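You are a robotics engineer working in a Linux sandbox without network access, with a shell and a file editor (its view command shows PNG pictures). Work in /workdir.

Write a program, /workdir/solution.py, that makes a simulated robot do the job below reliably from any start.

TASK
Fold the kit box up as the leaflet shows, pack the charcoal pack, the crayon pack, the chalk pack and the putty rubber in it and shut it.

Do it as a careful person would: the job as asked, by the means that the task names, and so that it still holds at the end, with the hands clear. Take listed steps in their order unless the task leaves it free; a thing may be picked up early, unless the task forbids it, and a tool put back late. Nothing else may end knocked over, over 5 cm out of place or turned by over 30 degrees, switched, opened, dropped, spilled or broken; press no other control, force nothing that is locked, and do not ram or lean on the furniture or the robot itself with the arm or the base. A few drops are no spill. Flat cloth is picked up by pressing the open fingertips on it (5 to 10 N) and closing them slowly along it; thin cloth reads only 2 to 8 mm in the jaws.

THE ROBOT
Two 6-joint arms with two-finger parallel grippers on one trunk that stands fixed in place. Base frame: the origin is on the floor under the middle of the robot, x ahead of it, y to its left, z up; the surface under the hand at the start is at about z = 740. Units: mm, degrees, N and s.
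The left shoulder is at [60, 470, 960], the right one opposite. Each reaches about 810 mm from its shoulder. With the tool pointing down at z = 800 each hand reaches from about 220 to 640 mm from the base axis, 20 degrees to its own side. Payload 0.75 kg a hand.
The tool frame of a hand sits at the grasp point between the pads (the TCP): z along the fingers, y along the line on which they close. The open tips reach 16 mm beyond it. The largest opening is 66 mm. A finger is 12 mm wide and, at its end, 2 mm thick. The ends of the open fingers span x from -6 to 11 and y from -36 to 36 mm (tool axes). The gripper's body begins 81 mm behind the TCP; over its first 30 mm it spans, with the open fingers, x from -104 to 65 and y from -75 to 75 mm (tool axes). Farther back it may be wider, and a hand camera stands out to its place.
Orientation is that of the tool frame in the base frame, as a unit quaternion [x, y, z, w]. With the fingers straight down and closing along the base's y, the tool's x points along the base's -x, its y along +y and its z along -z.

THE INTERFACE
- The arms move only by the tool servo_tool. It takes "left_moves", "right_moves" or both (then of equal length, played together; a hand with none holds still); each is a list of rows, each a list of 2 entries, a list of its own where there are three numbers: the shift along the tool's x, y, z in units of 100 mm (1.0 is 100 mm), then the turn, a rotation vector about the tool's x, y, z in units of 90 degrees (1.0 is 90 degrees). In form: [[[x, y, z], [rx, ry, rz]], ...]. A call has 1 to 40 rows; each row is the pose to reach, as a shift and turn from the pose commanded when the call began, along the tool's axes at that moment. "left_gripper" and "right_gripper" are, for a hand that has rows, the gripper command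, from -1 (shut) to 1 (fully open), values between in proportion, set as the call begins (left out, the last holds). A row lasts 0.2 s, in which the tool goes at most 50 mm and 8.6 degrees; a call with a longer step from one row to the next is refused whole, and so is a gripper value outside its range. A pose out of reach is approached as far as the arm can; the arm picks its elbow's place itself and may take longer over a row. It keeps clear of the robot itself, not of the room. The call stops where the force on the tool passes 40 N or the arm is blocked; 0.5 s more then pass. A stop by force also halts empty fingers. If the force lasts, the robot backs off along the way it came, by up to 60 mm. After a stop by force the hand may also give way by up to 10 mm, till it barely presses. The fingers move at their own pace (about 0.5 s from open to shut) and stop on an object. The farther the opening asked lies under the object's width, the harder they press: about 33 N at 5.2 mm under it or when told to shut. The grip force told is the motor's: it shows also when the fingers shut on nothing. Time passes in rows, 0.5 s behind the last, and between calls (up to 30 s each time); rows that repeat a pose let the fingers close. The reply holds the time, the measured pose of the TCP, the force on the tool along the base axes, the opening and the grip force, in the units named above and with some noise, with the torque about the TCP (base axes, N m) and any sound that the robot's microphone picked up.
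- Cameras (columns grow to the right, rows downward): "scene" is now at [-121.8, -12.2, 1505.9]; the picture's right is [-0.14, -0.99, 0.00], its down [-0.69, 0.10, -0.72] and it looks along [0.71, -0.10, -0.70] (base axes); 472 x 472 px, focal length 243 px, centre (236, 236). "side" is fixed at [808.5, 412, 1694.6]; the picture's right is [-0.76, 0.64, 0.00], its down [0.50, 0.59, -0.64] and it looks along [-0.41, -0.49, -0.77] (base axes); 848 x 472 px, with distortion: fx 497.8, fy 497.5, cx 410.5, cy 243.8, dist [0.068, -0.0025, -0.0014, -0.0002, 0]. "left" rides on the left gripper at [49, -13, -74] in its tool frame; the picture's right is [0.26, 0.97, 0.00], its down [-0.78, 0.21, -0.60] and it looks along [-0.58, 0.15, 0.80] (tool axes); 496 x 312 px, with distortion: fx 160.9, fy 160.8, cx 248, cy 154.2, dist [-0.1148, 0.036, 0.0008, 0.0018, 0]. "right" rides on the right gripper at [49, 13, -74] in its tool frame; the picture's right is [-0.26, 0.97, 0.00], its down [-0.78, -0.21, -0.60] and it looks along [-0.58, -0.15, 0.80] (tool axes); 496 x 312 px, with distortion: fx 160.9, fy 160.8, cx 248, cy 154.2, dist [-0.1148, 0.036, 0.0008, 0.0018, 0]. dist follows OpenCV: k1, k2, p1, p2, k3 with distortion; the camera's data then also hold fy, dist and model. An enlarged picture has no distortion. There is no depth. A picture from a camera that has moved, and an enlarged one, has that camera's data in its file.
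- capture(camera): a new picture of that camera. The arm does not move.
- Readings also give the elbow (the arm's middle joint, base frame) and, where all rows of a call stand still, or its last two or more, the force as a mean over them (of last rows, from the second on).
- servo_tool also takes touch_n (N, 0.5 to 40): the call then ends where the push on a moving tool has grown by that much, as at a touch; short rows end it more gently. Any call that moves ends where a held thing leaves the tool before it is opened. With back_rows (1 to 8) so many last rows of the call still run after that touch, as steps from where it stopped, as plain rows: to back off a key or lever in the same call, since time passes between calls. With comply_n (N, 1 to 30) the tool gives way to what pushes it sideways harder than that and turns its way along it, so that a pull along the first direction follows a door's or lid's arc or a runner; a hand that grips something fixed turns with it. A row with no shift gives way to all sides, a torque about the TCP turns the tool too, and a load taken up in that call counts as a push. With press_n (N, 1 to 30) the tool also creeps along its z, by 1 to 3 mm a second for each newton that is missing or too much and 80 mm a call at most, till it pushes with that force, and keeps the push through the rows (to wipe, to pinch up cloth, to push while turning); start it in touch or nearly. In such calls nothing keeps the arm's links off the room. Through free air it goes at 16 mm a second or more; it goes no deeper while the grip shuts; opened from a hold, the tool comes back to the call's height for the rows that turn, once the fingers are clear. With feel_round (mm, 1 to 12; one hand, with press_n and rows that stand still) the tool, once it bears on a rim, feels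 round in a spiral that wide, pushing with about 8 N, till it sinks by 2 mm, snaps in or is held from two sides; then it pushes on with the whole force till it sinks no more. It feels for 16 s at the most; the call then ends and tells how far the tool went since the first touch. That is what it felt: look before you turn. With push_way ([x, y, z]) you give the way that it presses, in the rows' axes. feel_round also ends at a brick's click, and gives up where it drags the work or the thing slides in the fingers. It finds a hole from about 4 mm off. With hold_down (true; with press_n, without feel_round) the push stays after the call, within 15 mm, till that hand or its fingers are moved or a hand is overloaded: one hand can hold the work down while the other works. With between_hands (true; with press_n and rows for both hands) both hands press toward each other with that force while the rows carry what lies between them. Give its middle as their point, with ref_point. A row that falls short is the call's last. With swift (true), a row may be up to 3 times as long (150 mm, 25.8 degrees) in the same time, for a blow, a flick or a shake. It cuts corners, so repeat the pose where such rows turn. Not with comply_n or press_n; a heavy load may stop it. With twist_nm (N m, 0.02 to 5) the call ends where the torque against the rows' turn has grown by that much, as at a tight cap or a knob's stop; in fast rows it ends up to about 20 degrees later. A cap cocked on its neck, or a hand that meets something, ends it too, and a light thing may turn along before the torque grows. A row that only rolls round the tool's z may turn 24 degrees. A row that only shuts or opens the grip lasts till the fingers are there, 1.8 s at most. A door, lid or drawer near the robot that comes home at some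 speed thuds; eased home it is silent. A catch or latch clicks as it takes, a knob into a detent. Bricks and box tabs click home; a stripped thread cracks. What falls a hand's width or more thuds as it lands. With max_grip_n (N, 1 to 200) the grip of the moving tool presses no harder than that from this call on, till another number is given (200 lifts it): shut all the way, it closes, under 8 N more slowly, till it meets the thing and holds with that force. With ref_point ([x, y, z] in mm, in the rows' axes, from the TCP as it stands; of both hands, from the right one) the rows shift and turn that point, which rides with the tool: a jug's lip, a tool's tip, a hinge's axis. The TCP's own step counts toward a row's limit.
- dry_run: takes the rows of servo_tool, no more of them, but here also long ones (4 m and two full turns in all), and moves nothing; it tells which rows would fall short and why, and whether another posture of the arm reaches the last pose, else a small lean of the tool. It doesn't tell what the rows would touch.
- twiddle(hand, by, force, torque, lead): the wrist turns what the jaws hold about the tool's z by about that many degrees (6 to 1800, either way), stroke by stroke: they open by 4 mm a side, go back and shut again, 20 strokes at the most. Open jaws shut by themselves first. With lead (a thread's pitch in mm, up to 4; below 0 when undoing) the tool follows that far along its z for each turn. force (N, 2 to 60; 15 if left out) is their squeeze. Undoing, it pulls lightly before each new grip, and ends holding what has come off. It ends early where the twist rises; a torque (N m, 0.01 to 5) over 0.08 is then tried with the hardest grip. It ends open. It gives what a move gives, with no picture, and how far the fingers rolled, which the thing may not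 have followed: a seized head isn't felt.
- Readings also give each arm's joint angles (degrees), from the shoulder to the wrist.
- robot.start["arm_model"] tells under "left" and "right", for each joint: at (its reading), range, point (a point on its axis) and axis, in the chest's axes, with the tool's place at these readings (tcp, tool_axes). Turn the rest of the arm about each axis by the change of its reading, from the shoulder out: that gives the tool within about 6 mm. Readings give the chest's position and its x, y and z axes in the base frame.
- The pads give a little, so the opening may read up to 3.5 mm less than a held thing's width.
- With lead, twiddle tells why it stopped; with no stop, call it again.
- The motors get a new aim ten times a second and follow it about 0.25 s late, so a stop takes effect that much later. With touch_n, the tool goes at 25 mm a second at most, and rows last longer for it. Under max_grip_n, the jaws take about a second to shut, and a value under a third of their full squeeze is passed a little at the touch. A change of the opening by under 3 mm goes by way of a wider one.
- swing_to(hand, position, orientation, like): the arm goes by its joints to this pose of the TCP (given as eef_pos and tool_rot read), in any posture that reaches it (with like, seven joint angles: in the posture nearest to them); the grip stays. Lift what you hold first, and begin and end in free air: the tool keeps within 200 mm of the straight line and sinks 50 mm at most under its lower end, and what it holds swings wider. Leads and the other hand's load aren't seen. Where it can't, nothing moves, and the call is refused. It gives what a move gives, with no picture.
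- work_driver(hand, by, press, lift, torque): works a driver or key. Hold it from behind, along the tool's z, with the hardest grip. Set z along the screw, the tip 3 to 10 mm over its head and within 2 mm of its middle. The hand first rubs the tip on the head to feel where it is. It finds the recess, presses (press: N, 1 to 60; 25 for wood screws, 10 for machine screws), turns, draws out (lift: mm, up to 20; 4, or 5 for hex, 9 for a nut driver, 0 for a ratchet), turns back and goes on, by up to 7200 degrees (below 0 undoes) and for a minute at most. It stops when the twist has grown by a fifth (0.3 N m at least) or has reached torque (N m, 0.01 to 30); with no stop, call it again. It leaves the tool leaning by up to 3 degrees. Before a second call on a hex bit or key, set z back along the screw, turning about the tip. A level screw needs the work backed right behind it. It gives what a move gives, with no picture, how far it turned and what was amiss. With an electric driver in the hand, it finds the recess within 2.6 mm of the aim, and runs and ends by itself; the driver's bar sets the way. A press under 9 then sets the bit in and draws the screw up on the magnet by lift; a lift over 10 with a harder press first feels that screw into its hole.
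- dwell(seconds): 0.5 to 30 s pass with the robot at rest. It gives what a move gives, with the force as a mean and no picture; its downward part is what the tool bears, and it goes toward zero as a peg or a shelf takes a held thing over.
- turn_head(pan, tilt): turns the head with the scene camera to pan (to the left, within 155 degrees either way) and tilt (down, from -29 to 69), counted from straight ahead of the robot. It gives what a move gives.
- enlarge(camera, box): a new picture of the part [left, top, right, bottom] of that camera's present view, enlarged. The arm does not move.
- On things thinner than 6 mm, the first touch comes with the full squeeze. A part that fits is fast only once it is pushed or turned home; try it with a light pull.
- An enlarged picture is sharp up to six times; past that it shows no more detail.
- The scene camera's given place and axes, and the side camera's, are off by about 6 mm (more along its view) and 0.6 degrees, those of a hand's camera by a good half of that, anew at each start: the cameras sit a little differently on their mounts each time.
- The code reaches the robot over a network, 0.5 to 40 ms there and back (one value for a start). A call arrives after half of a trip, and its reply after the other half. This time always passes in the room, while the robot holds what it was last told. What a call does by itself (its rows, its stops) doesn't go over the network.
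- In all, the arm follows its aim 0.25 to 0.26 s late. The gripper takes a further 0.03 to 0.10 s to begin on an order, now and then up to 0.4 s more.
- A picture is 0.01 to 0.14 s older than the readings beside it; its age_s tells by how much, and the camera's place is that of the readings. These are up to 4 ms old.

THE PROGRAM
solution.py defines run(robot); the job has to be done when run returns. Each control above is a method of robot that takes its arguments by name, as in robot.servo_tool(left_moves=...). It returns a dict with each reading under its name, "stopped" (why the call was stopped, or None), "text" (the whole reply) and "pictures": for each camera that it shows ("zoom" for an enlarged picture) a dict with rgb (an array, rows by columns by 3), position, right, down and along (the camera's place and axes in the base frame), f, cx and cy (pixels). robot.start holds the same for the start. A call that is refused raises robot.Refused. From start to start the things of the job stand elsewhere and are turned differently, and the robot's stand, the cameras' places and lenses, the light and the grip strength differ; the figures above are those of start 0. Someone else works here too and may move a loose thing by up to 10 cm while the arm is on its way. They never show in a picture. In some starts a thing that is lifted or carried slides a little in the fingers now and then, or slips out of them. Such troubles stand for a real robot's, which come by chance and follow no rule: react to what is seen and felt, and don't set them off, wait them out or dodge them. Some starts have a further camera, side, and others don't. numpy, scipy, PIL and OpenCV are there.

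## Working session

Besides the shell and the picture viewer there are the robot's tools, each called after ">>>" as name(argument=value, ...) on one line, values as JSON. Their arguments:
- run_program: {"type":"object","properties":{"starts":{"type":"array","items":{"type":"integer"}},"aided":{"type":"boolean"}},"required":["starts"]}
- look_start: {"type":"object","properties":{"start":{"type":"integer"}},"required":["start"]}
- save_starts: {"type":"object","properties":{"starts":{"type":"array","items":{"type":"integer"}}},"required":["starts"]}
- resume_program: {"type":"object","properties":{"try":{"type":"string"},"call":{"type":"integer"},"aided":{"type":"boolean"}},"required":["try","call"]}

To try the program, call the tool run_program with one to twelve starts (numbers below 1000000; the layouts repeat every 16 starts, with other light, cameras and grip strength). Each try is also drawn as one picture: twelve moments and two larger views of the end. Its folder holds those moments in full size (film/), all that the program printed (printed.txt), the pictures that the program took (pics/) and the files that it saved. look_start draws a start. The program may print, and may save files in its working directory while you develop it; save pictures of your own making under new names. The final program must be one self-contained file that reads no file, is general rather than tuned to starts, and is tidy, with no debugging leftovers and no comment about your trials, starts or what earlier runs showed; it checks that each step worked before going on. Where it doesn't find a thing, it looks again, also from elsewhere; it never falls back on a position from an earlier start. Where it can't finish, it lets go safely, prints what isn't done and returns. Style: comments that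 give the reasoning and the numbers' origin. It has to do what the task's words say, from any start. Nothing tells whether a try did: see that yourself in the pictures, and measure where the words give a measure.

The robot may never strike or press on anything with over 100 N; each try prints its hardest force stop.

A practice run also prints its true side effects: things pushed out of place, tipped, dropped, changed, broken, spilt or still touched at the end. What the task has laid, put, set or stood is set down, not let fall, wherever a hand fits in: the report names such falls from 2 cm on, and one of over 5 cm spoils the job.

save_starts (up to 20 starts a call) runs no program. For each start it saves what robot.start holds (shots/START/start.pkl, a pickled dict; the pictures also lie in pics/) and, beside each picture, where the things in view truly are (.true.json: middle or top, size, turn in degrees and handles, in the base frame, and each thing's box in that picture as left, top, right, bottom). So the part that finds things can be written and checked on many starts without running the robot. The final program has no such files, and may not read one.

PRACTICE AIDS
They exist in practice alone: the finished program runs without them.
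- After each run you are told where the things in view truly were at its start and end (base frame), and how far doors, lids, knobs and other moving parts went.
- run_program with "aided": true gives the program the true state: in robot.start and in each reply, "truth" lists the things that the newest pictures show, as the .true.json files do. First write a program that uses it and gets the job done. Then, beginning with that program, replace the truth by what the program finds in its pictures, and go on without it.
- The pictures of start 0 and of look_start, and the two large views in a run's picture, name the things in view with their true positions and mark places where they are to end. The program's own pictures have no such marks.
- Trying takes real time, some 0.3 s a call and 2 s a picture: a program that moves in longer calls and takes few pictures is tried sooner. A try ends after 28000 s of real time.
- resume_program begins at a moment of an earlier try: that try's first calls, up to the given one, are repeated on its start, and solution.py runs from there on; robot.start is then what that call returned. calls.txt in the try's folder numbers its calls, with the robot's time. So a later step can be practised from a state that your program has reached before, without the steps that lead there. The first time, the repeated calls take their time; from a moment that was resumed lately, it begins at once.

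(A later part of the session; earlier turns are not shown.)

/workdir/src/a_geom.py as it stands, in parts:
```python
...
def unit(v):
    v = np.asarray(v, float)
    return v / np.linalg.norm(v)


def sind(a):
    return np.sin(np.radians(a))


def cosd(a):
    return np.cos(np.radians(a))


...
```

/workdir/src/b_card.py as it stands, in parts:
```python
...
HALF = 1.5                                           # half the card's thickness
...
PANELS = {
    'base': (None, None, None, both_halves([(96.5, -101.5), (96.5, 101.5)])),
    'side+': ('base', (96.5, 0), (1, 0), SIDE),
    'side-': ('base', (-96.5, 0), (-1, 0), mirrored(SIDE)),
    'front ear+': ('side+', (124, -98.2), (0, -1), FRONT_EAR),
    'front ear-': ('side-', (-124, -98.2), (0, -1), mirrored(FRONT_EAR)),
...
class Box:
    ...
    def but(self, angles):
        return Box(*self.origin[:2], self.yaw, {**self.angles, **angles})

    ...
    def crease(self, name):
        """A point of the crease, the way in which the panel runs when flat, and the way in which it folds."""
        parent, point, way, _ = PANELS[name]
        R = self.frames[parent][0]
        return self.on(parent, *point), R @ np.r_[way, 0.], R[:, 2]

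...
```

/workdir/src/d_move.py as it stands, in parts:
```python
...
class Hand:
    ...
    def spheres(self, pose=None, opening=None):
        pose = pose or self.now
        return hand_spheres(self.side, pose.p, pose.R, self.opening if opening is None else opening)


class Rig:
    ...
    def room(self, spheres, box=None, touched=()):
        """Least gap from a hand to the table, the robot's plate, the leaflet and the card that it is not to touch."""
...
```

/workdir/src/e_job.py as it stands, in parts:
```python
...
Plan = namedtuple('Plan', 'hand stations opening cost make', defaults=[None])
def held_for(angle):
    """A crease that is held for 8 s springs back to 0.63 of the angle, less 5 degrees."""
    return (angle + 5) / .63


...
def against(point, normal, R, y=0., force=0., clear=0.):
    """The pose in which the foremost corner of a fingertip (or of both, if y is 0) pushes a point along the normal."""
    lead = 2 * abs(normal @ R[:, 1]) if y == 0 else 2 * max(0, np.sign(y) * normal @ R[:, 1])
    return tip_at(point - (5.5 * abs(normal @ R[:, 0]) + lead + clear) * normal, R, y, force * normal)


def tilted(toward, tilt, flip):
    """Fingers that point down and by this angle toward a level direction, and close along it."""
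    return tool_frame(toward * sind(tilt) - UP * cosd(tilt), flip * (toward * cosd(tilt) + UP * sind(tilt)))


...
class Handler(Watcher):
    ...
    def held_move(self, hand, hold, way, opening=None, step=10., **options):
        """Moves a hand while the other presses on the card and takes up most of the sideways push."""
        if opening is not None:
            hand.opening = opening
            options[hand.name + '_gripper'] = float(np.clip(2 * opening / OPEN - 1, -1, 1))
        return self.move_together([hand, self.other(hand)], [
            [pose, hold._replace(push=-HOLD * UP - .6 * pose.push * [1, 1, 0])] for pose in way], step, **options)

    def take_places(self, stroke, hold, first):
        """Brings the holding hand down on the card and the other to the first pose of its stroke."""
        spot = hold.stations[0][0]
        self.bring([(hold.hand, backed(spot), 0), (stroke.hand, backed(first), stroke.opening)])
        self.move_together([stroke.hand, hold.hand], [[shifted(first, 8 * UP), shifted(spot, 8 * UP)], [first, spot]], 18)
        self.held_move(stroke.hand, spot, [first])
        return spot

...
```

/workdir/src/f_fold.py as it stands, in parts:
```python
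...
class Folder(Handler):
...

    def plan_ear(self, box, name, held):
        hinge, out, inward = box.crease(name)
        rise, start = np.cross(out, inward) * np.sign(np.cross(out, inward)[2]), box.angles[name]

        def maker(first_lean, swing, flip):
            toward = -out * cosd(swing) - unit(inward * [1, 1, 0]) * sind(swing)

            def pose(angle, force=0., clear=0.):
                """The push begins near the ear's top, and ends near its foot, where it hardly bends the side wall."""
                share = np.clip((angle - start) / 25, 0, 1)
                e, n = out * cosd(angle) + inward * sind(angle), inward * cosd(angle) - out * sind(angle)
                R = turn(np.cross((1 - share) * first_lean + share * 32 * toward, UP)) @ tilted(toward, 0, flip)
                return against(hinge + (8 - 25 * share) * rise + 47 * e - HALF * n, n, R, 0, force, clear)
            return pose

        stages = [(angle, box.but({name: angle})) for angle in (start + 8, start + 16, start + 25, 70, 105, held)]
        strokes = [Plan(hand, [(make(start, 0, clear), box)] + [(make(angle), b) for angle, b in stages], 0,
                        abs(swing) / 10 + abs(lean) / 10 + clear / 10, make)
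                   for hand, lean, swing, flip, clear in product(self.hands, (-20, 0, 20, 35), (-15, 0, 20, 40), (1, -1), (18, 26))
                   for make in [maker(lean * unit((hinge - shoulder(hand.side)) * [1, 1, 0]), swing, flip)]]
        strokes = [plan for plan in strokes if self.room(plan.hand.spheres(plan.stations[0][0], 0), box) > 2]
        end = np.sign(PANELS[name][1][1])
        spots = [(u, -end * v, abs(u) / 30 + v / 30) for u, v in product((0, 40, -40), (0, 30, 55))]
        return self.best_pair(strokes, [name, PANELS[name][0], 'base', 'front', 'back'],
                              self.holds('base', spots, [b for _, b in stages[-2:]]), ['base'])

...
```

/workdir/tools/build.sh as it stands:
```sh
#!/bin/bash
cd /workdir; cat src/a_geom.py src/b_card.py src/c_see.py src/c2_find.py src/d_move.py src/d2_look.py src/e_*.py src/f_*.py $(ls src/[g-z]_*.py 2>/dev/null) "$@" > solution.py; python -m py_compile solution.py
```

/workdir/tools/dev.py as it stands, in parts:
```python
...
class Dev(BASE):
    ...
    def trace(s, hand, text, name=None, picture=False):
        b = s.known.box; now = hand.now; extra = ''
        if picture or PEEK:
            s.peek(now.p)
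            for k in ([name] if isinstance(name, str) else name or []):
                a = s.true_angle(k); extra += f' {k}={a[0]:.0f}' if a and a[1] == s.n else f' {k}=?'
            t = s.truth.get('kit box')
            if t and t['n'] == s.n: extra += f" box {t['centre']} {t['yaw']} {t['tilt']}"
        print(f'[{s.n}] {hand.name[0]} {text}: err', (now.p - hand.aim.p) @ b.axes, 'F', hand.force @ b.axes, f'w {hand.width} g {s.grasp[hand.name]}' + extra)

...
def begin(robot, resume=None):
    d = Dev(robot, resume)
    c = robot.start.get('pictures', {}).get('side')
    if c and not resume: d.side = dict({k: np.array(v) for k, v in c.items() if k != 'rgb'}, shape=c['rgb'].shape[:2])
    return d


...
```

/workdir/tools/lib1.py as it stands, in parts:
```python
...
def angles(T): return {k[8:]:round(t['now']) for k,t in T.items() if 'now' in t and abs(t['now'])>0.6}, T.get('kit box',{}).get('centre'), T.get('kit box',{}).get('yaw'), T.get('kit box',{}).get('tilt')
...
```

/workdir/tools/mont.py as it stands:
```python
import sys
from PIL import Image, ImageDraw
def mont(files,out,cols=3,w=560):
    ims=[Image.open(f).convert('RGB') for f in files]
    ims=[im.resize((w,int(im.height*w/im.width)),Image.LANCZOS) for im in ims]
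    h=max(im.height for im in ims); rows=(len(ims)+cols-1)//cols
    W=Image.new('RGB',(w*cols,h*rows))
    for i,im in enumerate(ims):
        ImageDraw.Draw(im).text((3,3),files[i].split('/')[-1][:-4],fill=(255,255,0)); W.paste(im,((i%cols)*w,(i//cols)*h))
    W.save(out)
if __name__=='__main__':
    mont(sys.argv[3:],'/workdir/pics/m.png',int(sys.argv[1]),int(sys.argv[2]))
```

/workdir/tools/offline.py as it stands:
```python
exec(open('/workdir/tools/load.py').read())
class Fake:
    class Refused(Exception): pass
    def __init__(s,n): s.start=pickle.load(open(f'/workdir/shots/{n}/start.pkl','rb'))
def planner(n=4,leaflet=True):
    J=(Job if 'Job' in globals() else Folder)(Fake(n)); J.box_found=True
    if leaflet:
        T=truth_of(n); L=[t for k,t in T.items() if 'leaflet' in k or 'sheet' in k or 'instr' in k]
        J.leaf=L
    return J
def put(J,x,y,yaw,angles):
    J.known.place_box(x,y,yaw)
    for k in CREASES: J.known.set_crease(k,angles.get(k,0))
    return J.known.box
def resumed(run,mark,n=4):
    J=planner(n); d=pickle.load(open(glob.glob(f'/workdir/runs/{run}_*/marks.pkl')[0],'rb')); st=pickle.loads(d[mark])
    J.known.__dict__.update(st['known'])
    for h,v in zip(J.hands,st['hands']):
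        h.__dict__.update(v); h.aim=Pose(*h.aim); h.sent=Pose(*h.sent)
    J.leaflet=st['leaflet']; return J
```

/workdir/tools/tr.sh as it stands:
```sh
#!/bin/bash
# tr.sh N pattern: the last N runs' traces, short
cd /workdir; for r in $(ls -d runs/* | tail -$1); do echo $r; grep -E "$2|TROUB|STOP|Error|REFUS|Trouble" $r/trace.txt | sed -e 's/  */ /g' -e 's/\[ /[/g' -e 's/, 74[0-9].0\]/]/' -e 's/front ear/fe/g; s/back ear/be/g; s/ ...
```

View /workdir/pics/m.png

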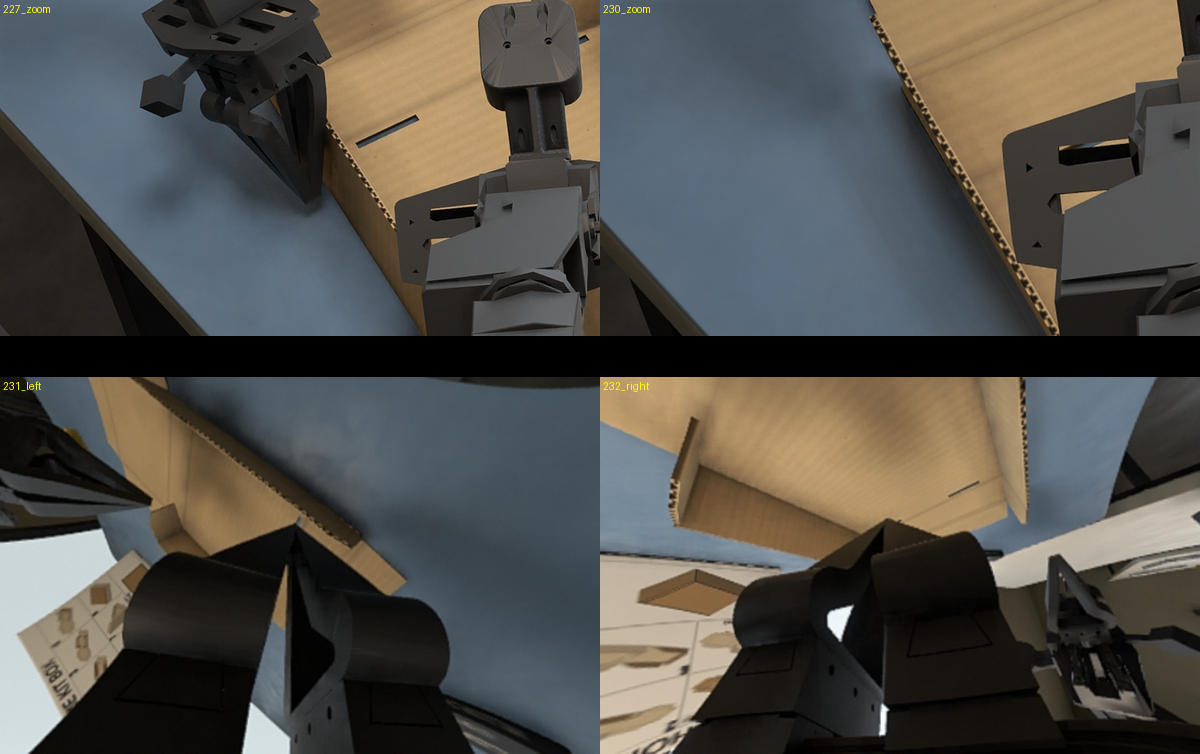

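```bash
cd /workdir; cat > tools/x4.py <<'E'
def slow_ear(self, name, wanted):
    box, held = self.known.box, held_for(wanted)
    stroke, hold = self.plan_ear(box, name, held)
    hand, pose, start = stroke.hand, stroke.make, box.angles[name]
    spot = self.take_places(stroke, hold, stroke.stations[0][0])
    last = start
    for a in (0, 5, 10, 15, 20, 26, 33, 42):
        self.held_move(hand, spot, [pose(k, 5 * (k - start) / (held - start)) for k in np.linspace(last, a, 3)[1:]]); last = a
        self.trace(hand, 'a %d' % a, [name, PANELS[name][0], 'front'], True)

@quiet
def run(robot):
    d = begin(robot, ('048', 173))
    slow_ear(d, 'front ear+', 85)
E
sed -i "s/f' {k}={a\[0\]:.0f}'/f' {k}={a[0]:.1f}'/" tools/dev.py; tools/build.sh tools/dev.py tools/x4.py
```

```text
(no output)
```

>>> resume_program(try="048_start4", call=173, aided=true)

```text
start 4: the program ran to its end; ended at 364 s after 20 calls; force stops 0; side effects: kit box is still touched; kit box right front ear is still touched; picture: runs/050_start4/film.png
truly, at the start (base frame, mm): kit box middle [412.0, 35.0, 741.0], turned -165.0 degrees; charcoal pack middle [512.0, 430.0, 749.0], turned -65.0 degrees; kit box inside top [413.0, 33.0, 743.0], turned -165.0 degrees; crayon pack middle [650.0, 365.0, 748.0], turned 138.0 degrees; chalk pack middle [631.0, -557.0, 750.0], turned 45.0 degrees; putty rubber middle [500.0, -499.0, 749.0], turned 42.0 degrees; kit box front wall middle [378.0, 158.0, 741.0], turned to -0.0 degrees (shut 90.0, open 0.0); kit box wall top middle [370.0, 187.0, 741.0], turned to -0.0 degrees (shut 90.0, open 0.0); kit box right lid wing middle [371.0, -241.0, 741.0], turned to 0.0 degrees (shut 90.0, open 0.0); kit box right back ear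 middle [328.0, -121.0, 741.0], turned to 0.0 degrees (shut 90.0, open 0.0); kit box inner wall middle [362.0, 215.0, 741.0], turned to 0.0 degrees (shut 90.0, open 0.0); kit box lid middle [479.0, -207.0, 741.0], turned to 0.0 degrees (shut 90.0, open 0.0); kit box left front ear middle [497.0, 190.0, 741.0], turned to -0.0 degrees (shut 90.0, open 0.0); kit box back wall middle [447.0, -89.0, 741.0], turned to -0.0 degrees (shut 90.0, open 0.0); kit box right front ear middle [260.0, 125.0, 741.0], turned to -0.0 degrees (shut 90.0, open 0.0); kit box left side middle [531.0, 68.0, 741.0], turned to 0.0 degrees (shut 90.0, open 0.0)
truly, at the end (base frame, mm): kit box middle [436.0, 98.0, 743.0], turned 178.0 degrees; charcoal pack middle [512.0, 430.0, 749.0], turned -65.0 degrees; kit box inside top [436.0, 96.0, 744.0], turned 178.0 degrees; crayon pack middle [650.0, 365.0, 748.0], turned 138.0 degrees; chalk pack middle [631.0, -557.0, 750.0], turned 45.0 degrees; putty rubber middle [500.0, -499.0, 749.0], turned 42.0 degrees; kit box right front ear middle [358.0, 226.0, 767.0], turned to 16.2 degrees (shut 90.0, open 0.0); kit box wall top middle [440.0, 256.0, 741.0], turned to 2.5 degrees (shut 90.0, open 0.0); kit box right side middle [346.0, 100.0, 768.0], turned to 105.6 degrees (shut 90.0, open 0.0); kit box front wall middle [439.0, 226.0, 743.0], turned to -3.1 degrees (shut 90.0, open 0.0); kit box back wall middle [432.0, -31.0, 741.0], turned to 0.7 degrees (shut 90.0, open 0.0); kit box inner wall middle [441.0, 285.0, 742.0], turned to -0.0 degrees (shut 90.0, open 0.0); kit box left back ear middle [508.0, -6.0, 775.0], turned to 84.1 degrees (shut 90.0, open 0.0); kit box left side middle [539.0, 94.0, 768.0], turned to 74.8 degrees (shut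 90.0, open 0.0); kit box right back ear middle [343.0, -28.0, 767.0], turned to -0.2 degrees (shut 90.0, open 0.0); kit box left front ear middle [514.0, 196.0, 777.0], turned to 85.4 degrees (shut 90.0, open 0.0)
truly, parts that move: kit box front wall turns from 90 (shut) to 0 (open) degrees: -0 at the start, -3.1 to -0 on the way, -3.1 at the end; kit box wall top turns from 90 (shut) to 0 (open) degrees: -0 at the start, -0 to 2.5 on the way, 2.5 at the end; kit box right lid wing turns from 90 (shut) to 0 (open) degrees: 0 at the start, 0 to 0 on the way, 0 at the end; kit box right back ear turns from 90 (shut) to 0 (open) degrees: 0 at the start, -0.3 to 0 on the way, -0.2 at the end; kit box inner wall turns from 90 (shut) to 0 (open) degrees: 0 at the start, 0 to 0 on the way, -0 at the end; kit box lid turns from 90 (shut) to 0 (open) degrees: 0 at the start, 0 to 0 on the way, -0 at the end; kit box left front ear turns from 90 (shut) to 0 (open) degrees: -0 at the start, -0 to 85.4 on the way, 85.4 at the end; kit box back wall turns from 90 (shut) to 0 (open) degrees: -0 at the start, -0 to 0.7 on the way, 0.7 at the end
```

```bash
cd /workdir; tools/tr.sh 1 "^\[|TEXT" 190; P=$(ls -d runs/* | tail -1)/pics; python tools/mont.py 3 450 $(ls $P/*.png | tail -8 | sed -n '2p;3p;4p;5p;6p;8p')
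```

```text
runs/050_start4
[179] l a 0: err [-2.4 -4.1 -1. ] F [7.1 -5.5 1.7] w 0 g 18 fe+=9.2 side+=84.5 front=0 box [428, 101] -178 0
[181] l a 5: err [-2.7 -2.7 0.2] F [-5. 5.2 -1.1] w 0 g 18.2 fe+=9.6 side+=90.6 front=0 box [428, 101] -178 0
[183] l a 10: err [-4.1 -1.7 2.5] F [-1.2 1.5 3.6] w 0 g 18.3 fe+=12.9 side+=94.4 front=0 box [428, 101] -178 0
[185] l a 15: err [-2.7 -2.5 -0.4] F [0.3 1.1 4.6] w 0 g 18.2 fe+=15.8 side+=96.7 front=-0 box [428, 101] -178 0
[187] l a 20: err [-1. -1.5 0. ] F [2.5 1. 7.5] w 0 g 18.1 fe+=15.8 side+=101.2 front=-1.5 box [428, 101] -178 0
[189] l a 26: err [1.4 -1.3 0.3] F [4.9 0.2 7.5] w 0 g 18.1 fe+=15.9 side+=105.8 front=-3.1 box [429, 101] -179 1
[191] l a 33: err [1. -3. -1.8] F [12.2 -5.3 6.3] w 0 g 18.5 fe+=16 side+=105.9 front=-3.1 box [432, 100] -180 1
[193] l a 42: err [0.3 -4.4 -2.4] F [11.7 -7.2 7. ] w 0 g 18.1 fe+=16.2 side+=105.6 front=-3.1 box [436, 98] 178 1
```

View /workdir/pics/m.png

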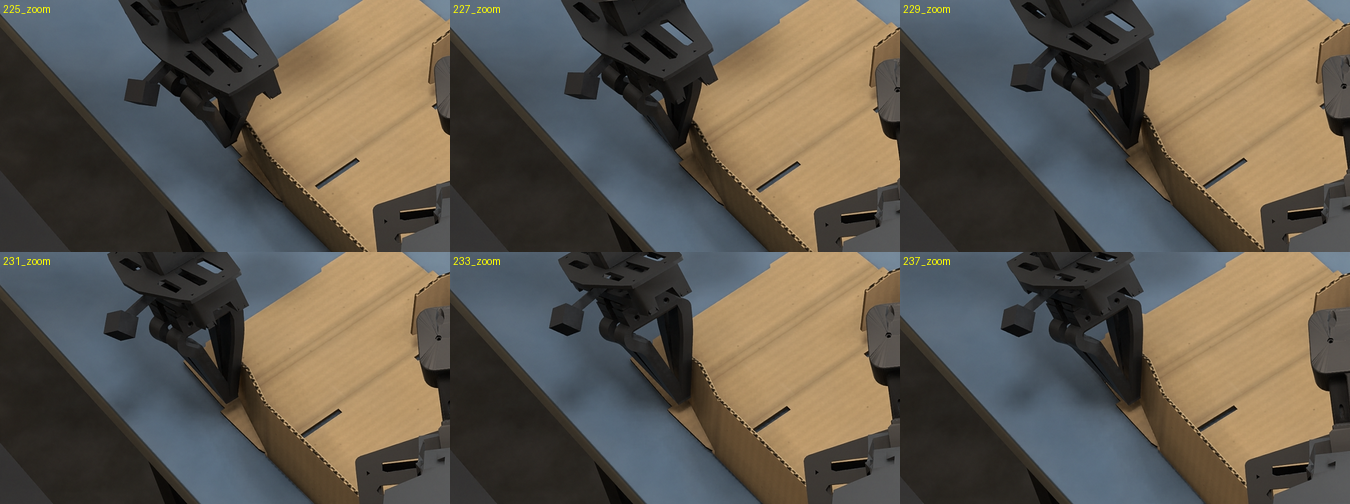

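```bash
cd /workdir; python - <<'E'
s=open('src/f_fold.py').read()
a=s.index("    def plan_ear"); b=s.index("        end = np.sign(PANELS[name][1][1])")
s=s[:a]+'''    def plan_ear(self, box, name, held):
        hinge, out, inward = box.crease(name)
        rise, start = np.cross(out, inward) * np.sign(np.cross(out, inward)[2]), box.angles[name]

        def maker(swings, lean, flip):
            def pose(angle, force=0., clear=0.):
                """A high push would tip the side wall in, and the ear's foot would catch in the next crease."""
                e, n = out * cosd(angle) + inward * sind(angle), inward * cosd(angle) - out * sind(angle)
                swing, far = np.interp(angle, (25, 100), swings), np.interp(angle, (25, 70), (52, 46))
                R = tilted(-out * cosd(swing) - unit(inward * [1, 1, 0]) * sind(swing), lean, flip)
                return against(hinge - 17 * rise + far * e - HALF * n, n, R, 0, force, clear)
            return pose

        stages = [(angle, box.but({name: angle})) for angle in (25, 60, 100, held)]
        strokes = [Plan(hand, [(make(start, 0, 18), box)] + [(make(angle), b) for angle, b in stages], 0,
                        (first + 40) / 4 + abs(last - 20) / 10 + (lean - 33) / 5, make)
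                   for hand, first, last, lean, flip in product(self.hands, (-40, -25, -10, 5), (0, 20), (33, 42), (1, -1))
                   for make in [maker((first, last), lean, flip)]]
        strokes = [plan for plan in strokes if self.room(plan.hand.spheres(plan.stations[0][0], 0), box, ['front', 'back']) > 2]
'''+s[b:]
open('src/f_fold.py','w').write(s)
E
export OMP_NUM_THREADS=1 OPENBLAS_NUM_THREADS=1
python tools/feas.py "[(405,100,180),(425,100,180),(425,80,172)]"; tools/build.sh tools/dev.py tools/x1.py
```

```text
                  s-  s+ fe- be- fe+ be+ inn  w- fla  w+
(405, 100, 180)   19  s-  15   5   7   7  25  22  22  11 12s
(425, 100, 180)   16  18  13   1  15   8  25  22  22  22 13s
(425, 80, 172)    s-  22   7  11  16   4  25  22  22   4 11s
```

>>> resume_program(try="048_start4", call=173, aided=true)

```text
start 4: the program ran to its end; ended at 432 s after 52 calls; force stops 1, the hardest at 40 N; side effects: kit box is still touched; picture: runs/051_start4/film.png
truly, at the start (base frame, mm): kit box middle [412.0, 35.0, 741.0], turned -165.0 degrees; charcoal pack middle [512.0, 430.0, 749.0], turned -65.0 degrees; kit box inside top [413.0, 33.0, 743.0], turned -165.0 degrees; crayon pack middle [650.0, 365.0, 748.0], turned 138.0 degrees; chalk pack middle [631.0, -557.0, 750.0], turned 45.0 degrees; putty rubber middle [500.0, -499.0, 749.0], turned 42.0 degrees; kit box front wall middle [378.0, 158.0, 741.0], turned to -0.0 degrees (shut 90.0, open 0.0); kit box wall top middle [370.0, 187.0, 741.0], turned to -0.0 degrees (shut 90.0, open 0.0); kit box right lid wing middle [371.0, -241.0, 741.0], turned to 0.0 degrees (shut 90.0, open 0.0); kit box right back ear middle [328.0, -121.0, 741.0], turned to 0.0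 degrees (shut 90.0, open 0.0); kit box inner wall middle [362.0, 215.0, 741.0], turned to 0.0 degrees (shut 90.0, open 0.0); kit box lid middle [479.0, -207.0, 741.0], turned to 0.0 degrees (shut 90.0, open 0.0); kit box left front ear middle [497.0, 190.0, 741.0], turned to -0.0 degrees (shut 90.0, open 0.0); kit box back wall middle [447.0, -89.0, 741.0], turned to -0.0 degrees (shut 90.0, open 0.0); kit box right front ear middle [260.0, 125.0, 741.0], turned to -0.0 degrees (shut 90.0, open 0.0); kit box left side middle [531.0, 68.0, 741.0], turned to 0.0 degrees (shut 90.0, open 0.0)
truly, at the end (base frame, mm): kit box middle [430.0, 94.0, 741.0], turned -179.0 degrees; charcoal pack middle [512.0, 430.0, 749.0], turned -65.0 degrees; kit box inside top [430.0, 92.0, 743.0], turned -179.0 degrees; crayon pack middle [650.0, 365.0, 748.0], turned 138.0 degrees; chalk pack middle [631.0, -557.0, 750.0], turned 45.0 degrees; putty rubber middle [500.0, -499.0, 749.0], turned 42.0 degrees; kit box inner wall middle [427.0, 282.0, 744.0], turned to 4.7 degrees (shut 90.0, open 0.0); kit box wall top middle [428.0, 252.0, 742.0], turned to 0.5 degrees (shut 90.0, open 0.0); kit box back wall middle [432.0, -34.0, 741.0], turned to 0.0 degrees (shut 90.0, open 0.0); kit box right back ear middle [358.0, -8.0, 773.0], turned to 83.8 degrees (shut 90.0, open 0.0); kit box left back ear middle [507.0, -6.0, 775.0], turned to 84.0 degrees (shut 90.0, open 0.0); kit box front wall middle [428.0, 222.0, 742.0], turned to 0.0 degrees (shut 90.0, open 0.0); kit box right side middle [328.0, 93.0, 768.0], turned to 78.3 degrees (shut 90.0, open 0.0); kit box left side middle [534.0, 96.0, 767.0], turned to 74.8 degrees (shut 90.0, open 0.0); kit box left front ear middle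 [504.0, 196.0, 775.0], turned to 85.3 degrees (shut 90.0, open 0.0); kit box right front ear middle [356.0, 193.0, 773.0], turned to 85.9 degrees (shut 90.0, open 0.0)
truly, parts that move: kit box front wall turns from 90 (shut) to 0 (open) degrees: -0 at the start, -0.2 to -0 on the way, 0 at the end; kit box wall top turns from 90 (shut) to 0 (open) degrees: -0 at the start, -0 to 9.4 on the way, 0.5 at the end; kit box right lid wing turns from 90 (shut) to 0 (open) degrees: 0 at the start, 0 to 0.2 on the way, 0.2 at the end; kit box right back ear turns from 90 (shut) to 0 (open) degrees: 0 at the start, -0.3 to 147 on the way, 83.8 at the end; kit box inner wall turns from 90 (shut) to 0 (open) degrees: 0 at the start, 0 to 20.5 on the way, 4.7 at the end; kit box lid turns from 90 (shut) to 0 (open) degrees: 0 at the start, 0 to 0 on the way, -0 at the end; kit box left front ear turns from 90 (shut) to 0 (open) degrees: -0 at the start, -0 to 85.4 on the way, 85.3 at the end; kit box back wall turns from 90 (shut) to 0 (open) degrees: -0 at the start, -0 to 0.1 on the way, 0 at the end
ts limit at 40 N (the readings are from after the stop); the commanded pose is now the measured one
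```

```bash
cd /workdir; tools/tr.sh 1 "^\[|TEXT" 190 | grep -v "closed\|half"
```

```text
runs/051_start4
[183] l held 143 by 4.5 N: err [3.2 -3.3 -3.7] F [1.7 -2.6 0.8] w 0 g 18 fe+=146.1 side+=79.9 box [429, 101] -178 0
[188] True box [426.5 102. ] -178 true [428, 101] -178 | side+ 80/80 | side- 76/75 | fe+ 85/86 | fe- 85/85 | be- 85/84
[198] r held 143 by -1.2 N: err [-1.6 -1.4 -1.7] F [1.8 0.5 0.1] w 0 g 17.5 be+=142.9 side+=78.8 box [428, 101] -178 0
[203] True box [426. 102.1] -178.1 true [428, 101] -178 | side+ 79/78 | side- 75/75 | fe+ 87/86 | fe- 86/85 | be+ 83/84 | be- 84/84
[211] l begun: err [-5.2 -3.4 0. ] F [8.1 -11.8 23.2] w 53 g 12.8 inner=4.9 box [428, 100] -179 0
[215] l tilted: err [-5.6 -5. -0.9] F [8.1 -13.5 24.5] w 52.4 g 13 inner=20.5 box [428, 97] -179 0
[220] True box [428.5 94.6] -178.9 true [430, 93] -179 | side+ 79/78 | fe+ 85/86 | fe- 86/85 | be+ 84/84 | inner 5/5
STOP 225 stopped in row 4 (left hand): the force on the tool passed its limit at 40 N (the readings are from after the stop); the commanded pose is now the measured one
 raise Trouble(reply['stopped'] or 'a pose was not reached')
<run_path>.Trouble: stopped in row 4 (left hand): the force on the tool passed its limit at 40 N (the readings are from after the stop); the commanded pose is now the measured one
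```

```bash
cd /workdir; ls; wc -l src/* tools/*; cat tools/x1.py; cat tools/dev.py
```

```text
__pycache__
log.pkl
old
pics
runs
shots
solution.py
src
start0
states.pkl
tools
views.pkl
   157 src/a_geom.py
   127 src/b_card.py
    56 src/c2_find.py
   228 src/c_see.py
    99 src/d2_look.py
   219 src/d_move.py
   155 src/e_job.py
   214 src/f_fold.py
     2 tools/build.sh
    21 tools/common.py
   126 tools/dev.py
     5 tools/drawfit.py
    12 tools/e1.py
    14 tools/e10.py
    19 tools/e2.py
    21 tools/e3.py
    31 tools/e4.py
    29 tools/e5.py
    21 tools/e6.py
    42 tools/e7.py
    23 tools/e8.py
    19 tools/e9.py
    32 tools/feas.py
    22 tools/fitarm.py
    31 tools/fitj.py
    17 tools/fitviews.py
   127 tools/lib0.py
   167 tools/lib1.py
    10 tools/load.py
    48 tools/mock.py
    60 tools/mock2.py
    12 tools/mont.py
    20 tools/offline.py
     3 tools/tr.sh
   121 tools/vis.py
    33 tools/x1.py
    13 tools/x2.py
    10 tools/x3.py
    14 tools/x4.py
  2380 total
def check(d, *names):
    n = d.n
    for k in names:
        if (d.true_angle(k) or (0, 0))[1] <= n:
            d.peek(np.mean([d.known.box.on(k, *c) for c in PANELS[k][3]], 0), 60)
    views = [d.picture(k.name) for k in d.hands]
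    d.sync_truth(*[k for k in CREASES if (d.true_angle(k) or (0, 0))[1] > n and (k in names or abs(d.true_angle(k)[0]) > 2)])
    t = d.truth['kit box']
    if np.linalg.norm(d.known.box.origin[:2] - t['centre'][:2]) > 8: d.known.place_box(*t['centre'][:2], t['yaw'], 3)
    if not d.update(views, (12, 8, 5, 3)): d.update(d.survey(d.hands[1], [d.known.box.at(0, 100)], 2), (20, 12, 8, 5, 3))
    d.mark(names[0])

def shift(d, *place):
    d.drag(*place); d.overview(); d.update([d.close_up(d.known.box.edges()[0])] + d.survey(d.hands[1], [d.known.box.at(0, 100)], 2), (20, 12, 8, 5, 3)); d.mark('moved')

def crack(d, name):
    for _ in range(3):
        d.crack(name); check(d, name)
        if d.known.box.angles[name] > 4: return
    raise Trouble('no crack')

def panel(d, name, wanted):
    crack(d, name); d.sweep(name, wanted); check(d, name, *[k for k in CREASES if PANELS[k][0] == name])

def ear(d, name, wanted):
    d.fold_ear(name, wanted); check(d, name, PANELS[name][0])

@quiet
def run(robot):
    d = begin(robot, ('048', 173)) if robot.start['t'] else begin(robot)
    for name in ('front ear+', 'back ear+'): ear(d, name, 85)
    crack(d, 'inner'); d.roll_front(); check(d, 'front', 'top', 'inner')
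    panel(d, 'wing-', 95); panel(d, 'flap', 98); shift(d, 430, 100, 180); panel(d, 'wing+', 95)
# ---- development only
import pickle, time, os
np.set_printoptions(precision=1, suppress=True, linewidth=200)
TRUE_NAMES = {'side+': 'right side', 'side-': 'left side', 'front ear+': 'right front ear', 'front ear-': 'left front ear',
              'back ear+': 'right back ear', 'back ear-': 'left back ear', 'front': 'front wall', 'top': 'wall top',
              'inner': 'inner wall', 'back': 'back wall', 'lid': 'lid', 'wing+': 'right lid wing', 'wing-': 'left lid wing', 'flap': 'lid flap'}
BASE = Job if 'Job' in globals() else Folder


class Dev(BASE):
    def __init__(s, robot, resume=None):
        s.n = 0; s.truth = {}; s.t = 0; s.marks = {}; s.log = []
        if resume:
            run, mark = resume
            import glob
            d = pickle.load(open(glob.glob(f'/workdir/runs/{run}_*/marks.pkl')[0] if '_' not in run else f'/workdir/runs/{run}/marks.pkl', 'rb'))
            s.marks = {k: v for k, v in d.items() if k <= mark}; st = pickle.loads(d[mark])
            s.robot = robot; s.known = Estimate(); s.known.__dict__.update(st.pop('known'))
            s.hands = Hand('left', s.known), Hand('right', s.known)
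            for h, v in zip(s.hands, st.pop('hands')):
                h.__dict__.update(v); h.aim = Pose(*h.aim); h.sent = Pose(*h.sent)
            s.last_view = {}
            for k, v in st.pop('last_view').items():
                s.last_view[k] = View.__new__(View); s.last_view[k].__dict__.update(v)
            s.__dict__.update(st); s.n = mark
        else:
            super().__init__(robot); s.take(robot.start)
        s.t0 = time.time()

    def mark(s, text=''):
        st = {k: v for k, v in s.__dict__.items() if k not in ('robot', 'marks', 'log', 't0')}
        st['known'] = dict(s.known.__dict__, built=(None, None))
        st['hands'] = [{k: tuple(v) if k in ('aim', 'sent') else v for k, v in h.__dict__.items() if k != 'known'} for h in s.hands]
        st['last_view'] = {k: {a: b for a, b in v.__dict__.items() if a not in ('rgb', 'warmth', 'green', 'light')} for k, v in s.last_view.items()}
        s.marks[s.n] = pickle.dumps(st); pickle.dump(s.marks, open('marks.pkl', 'wb')); pickle.dump(s.log, open('log.pkl', 'wb'))
        print(f'== MARK {s.n} t={s.t:.0f} real={time.time()-s.t0:.0f} {text}')

    def take(s, r):
        s.t = r.get('t', s.t); s.grasp = {k: r.get(k + '_grasp_force', getattr(s, 'grasp', {}).get(k)) for k in ('left', 'right')}
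        for t in r.get('truth') or []: s.truth[t['name']] = dict(t, n=s.n)
        extra = [l for l in r['text'].split('\n') if not l.startswith(('t:', 'left_', 'right_', 'chest', 'head', 'stops so')) and 'joints allow' not in l and l.strip()]
        if extra and s.n and not r.get('pictures') and not r.get('stopped'): print('TEXT', s.n, extra)
        if 'left_eef_pos' in r and s.n:
            for h in s.hands: s.log.append((s.n, h.side, h.read, tuple(getattr(s, 'sending', {}).get(h.name, h.sent)), h.force, r[h.name + '_moment'], h.aim.push))
        if r.get('stopped'): print('STOP', s.n, r['stopped'])

    def call(s, control, **kw):
        s.n += 1; s.sending = {}
        for h in s.hands:
            if control == 'servo_tool' and h.name + '_moves' in kw:
                t, w = kw[h.name + '_moves'][-1]; s.sending[h.name] = (h.sent.p + h.sent.R @ t * 100, h.sent.R @ turn(np.array(w) * 90))
        try: r = super().call(control, **kw)
        except s.robot.Refused as e:
            print('REFUSED', s.n, control, str(e)[:150]); raise
        s.take(r); return r

    def view_of(s, camera, picture):
        v = super().view_of(camera, picture); v.n = s.n; v.source = picture; return v

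    def update(s, views, reaches):
        rec = dict(n=s.n, state=s.known.state.copy(), cov=s.known.cov.copy(), reaches=reaches, truth=dict(s.truth),
                   views=[(v.camera, v.source, v.joints, v.spheres) for v in views])
        ok = super().update(views, reaches)
        rec['after'] = s.known.state.copy(); pickle.dump(rec, open(f'look{s.n:04d}.pkl', 'wb'))
        s.compare('update %s' % ok, views[0].n); return ok

    def true_angle(s, name):
        t = s.truth.get('kit box ' + TRUE_NAMES[name]); return t and (t['now'], t['n'])

    def compare(s, text, since=0):
        b = s.known.box; t = s.truth.get('kit box'); out = f'[{s.n}] {text} box {b.origin[:2]} {b.yaw:.1f}'
        if t: out += f" true {t['centre'][:2]} {t['yaw']} tilt {t['tilt']}"
        for k in CREASES:
            a = s.true_angle(k); a = a[0] if a and a[1] >= since else None
            if abs(b.angles[k]) > 1.5 and a is not None or (a is not None and abs(a) > 1.5): out += f' | {k} {b.angles[k]:.0f}/{a:.0f}'
        print(out)

    def peek(s, point, half=90, cam='side'):
        if cam == 'side' and not hasattr(s, 'side'):
            s.side = None
        c = s.side if cam == 'side' and s.side else None
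        if c is None: return s.close_up(np.array([point - half, point + half]))
        d = point - c['position']; z = d @ c['along']; u = c['cx'] + c['f'] * (d @ c['right']) / z; v = c['cy'] + c['f'] * (d @ c['down']) / z
        k = c['f'] * half / z; H, W = c['shape']
        s.call('enlarge', camera='side', box=[int(max(0, u - k * W / H)), int(max(0, v - k)), int(min(W, u + k * W / H)), int(min(H, v + k))])

    def zoom(s, hand, point, half=16):
        pic = s.call('capture', camera=hand.name)['pictures'][hand.name]
        v = s.view_of(hand.name, pic); eye, axes = v.pose(s.known.state)
        uv = cv2.projectPoints(((point - eye) @ axes)[None], np.zeros(3), np.zeros(3), np.array([[pic['f'], 0, pic['cx']], [0, pic['fy'], pic['cy']], [0, 0, 1]]), np.array(pic['dist'], float))[0].ravel()
        k = pic['f'] * half / ((point - eye) @ axes[:, 2])
        s.call('enlarge', camera=hand.name, box=[int(np.clip(x, 0, m)) for x, m in zip(np.r_[uv - [1.6 * k, k], uv + [1.6 * k, k]], (496, 312) * 2)])

    def trace(s, hand, text, name=None, picture=False):
        b = s.known.box; now = hand.now; extra = ''
        if picture or PEEK:
            s.peek(now.p)
            for k in ([name] if isinstance(name, str) else name or []):
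                a = s.true_angle(k); extra += f' {k}={a[0]:.1f}' if a and a[1] == s.n else f' {k}=?'
            t = s.truth.get('kit box')
            if t and t['n'] == s.n: extra += f" box {t['centre']} {t['yaw']} {t['tilt']}"
        print(f'[{s.n}] {hand.name[0]} {text}: err', (now.p - hand.aim.p) @ b.axes, 'F', hand.force @ b.axes, f'w {hand.width} g {s.grasp[hand.name]}' + extra)

    def sync_truth(s, *names):
        for k in names:
            a = s.true_angle(k)
            if a: s.known.set_crease(k, a[0], 3)

PEEK = False
def begin(robot, resume=None):
    d = Dev(robot, resume)
    c = robot.start.get('pictures', {}).get('side')
    if c and not resume: d.side = dict({k: np.array(v) for k, v in c.items() if k != 'rgb'}, shape=c['rgb'].shape[:2])
    return d


def quiet(f):
    """keeps the reply short: the print-out goes to a file"""
    def run(robot):
        import sys, traceback
        out = sys.stdout; sys.stdout = open('trace.txt', 'w', buffering=1)
        try: f(robot)
        except BaseException:
            tb = traceback.format_exc(); print(tb); sys.stdout = out; print(tb[-100:])
        sys.stdout = out
    return run
```

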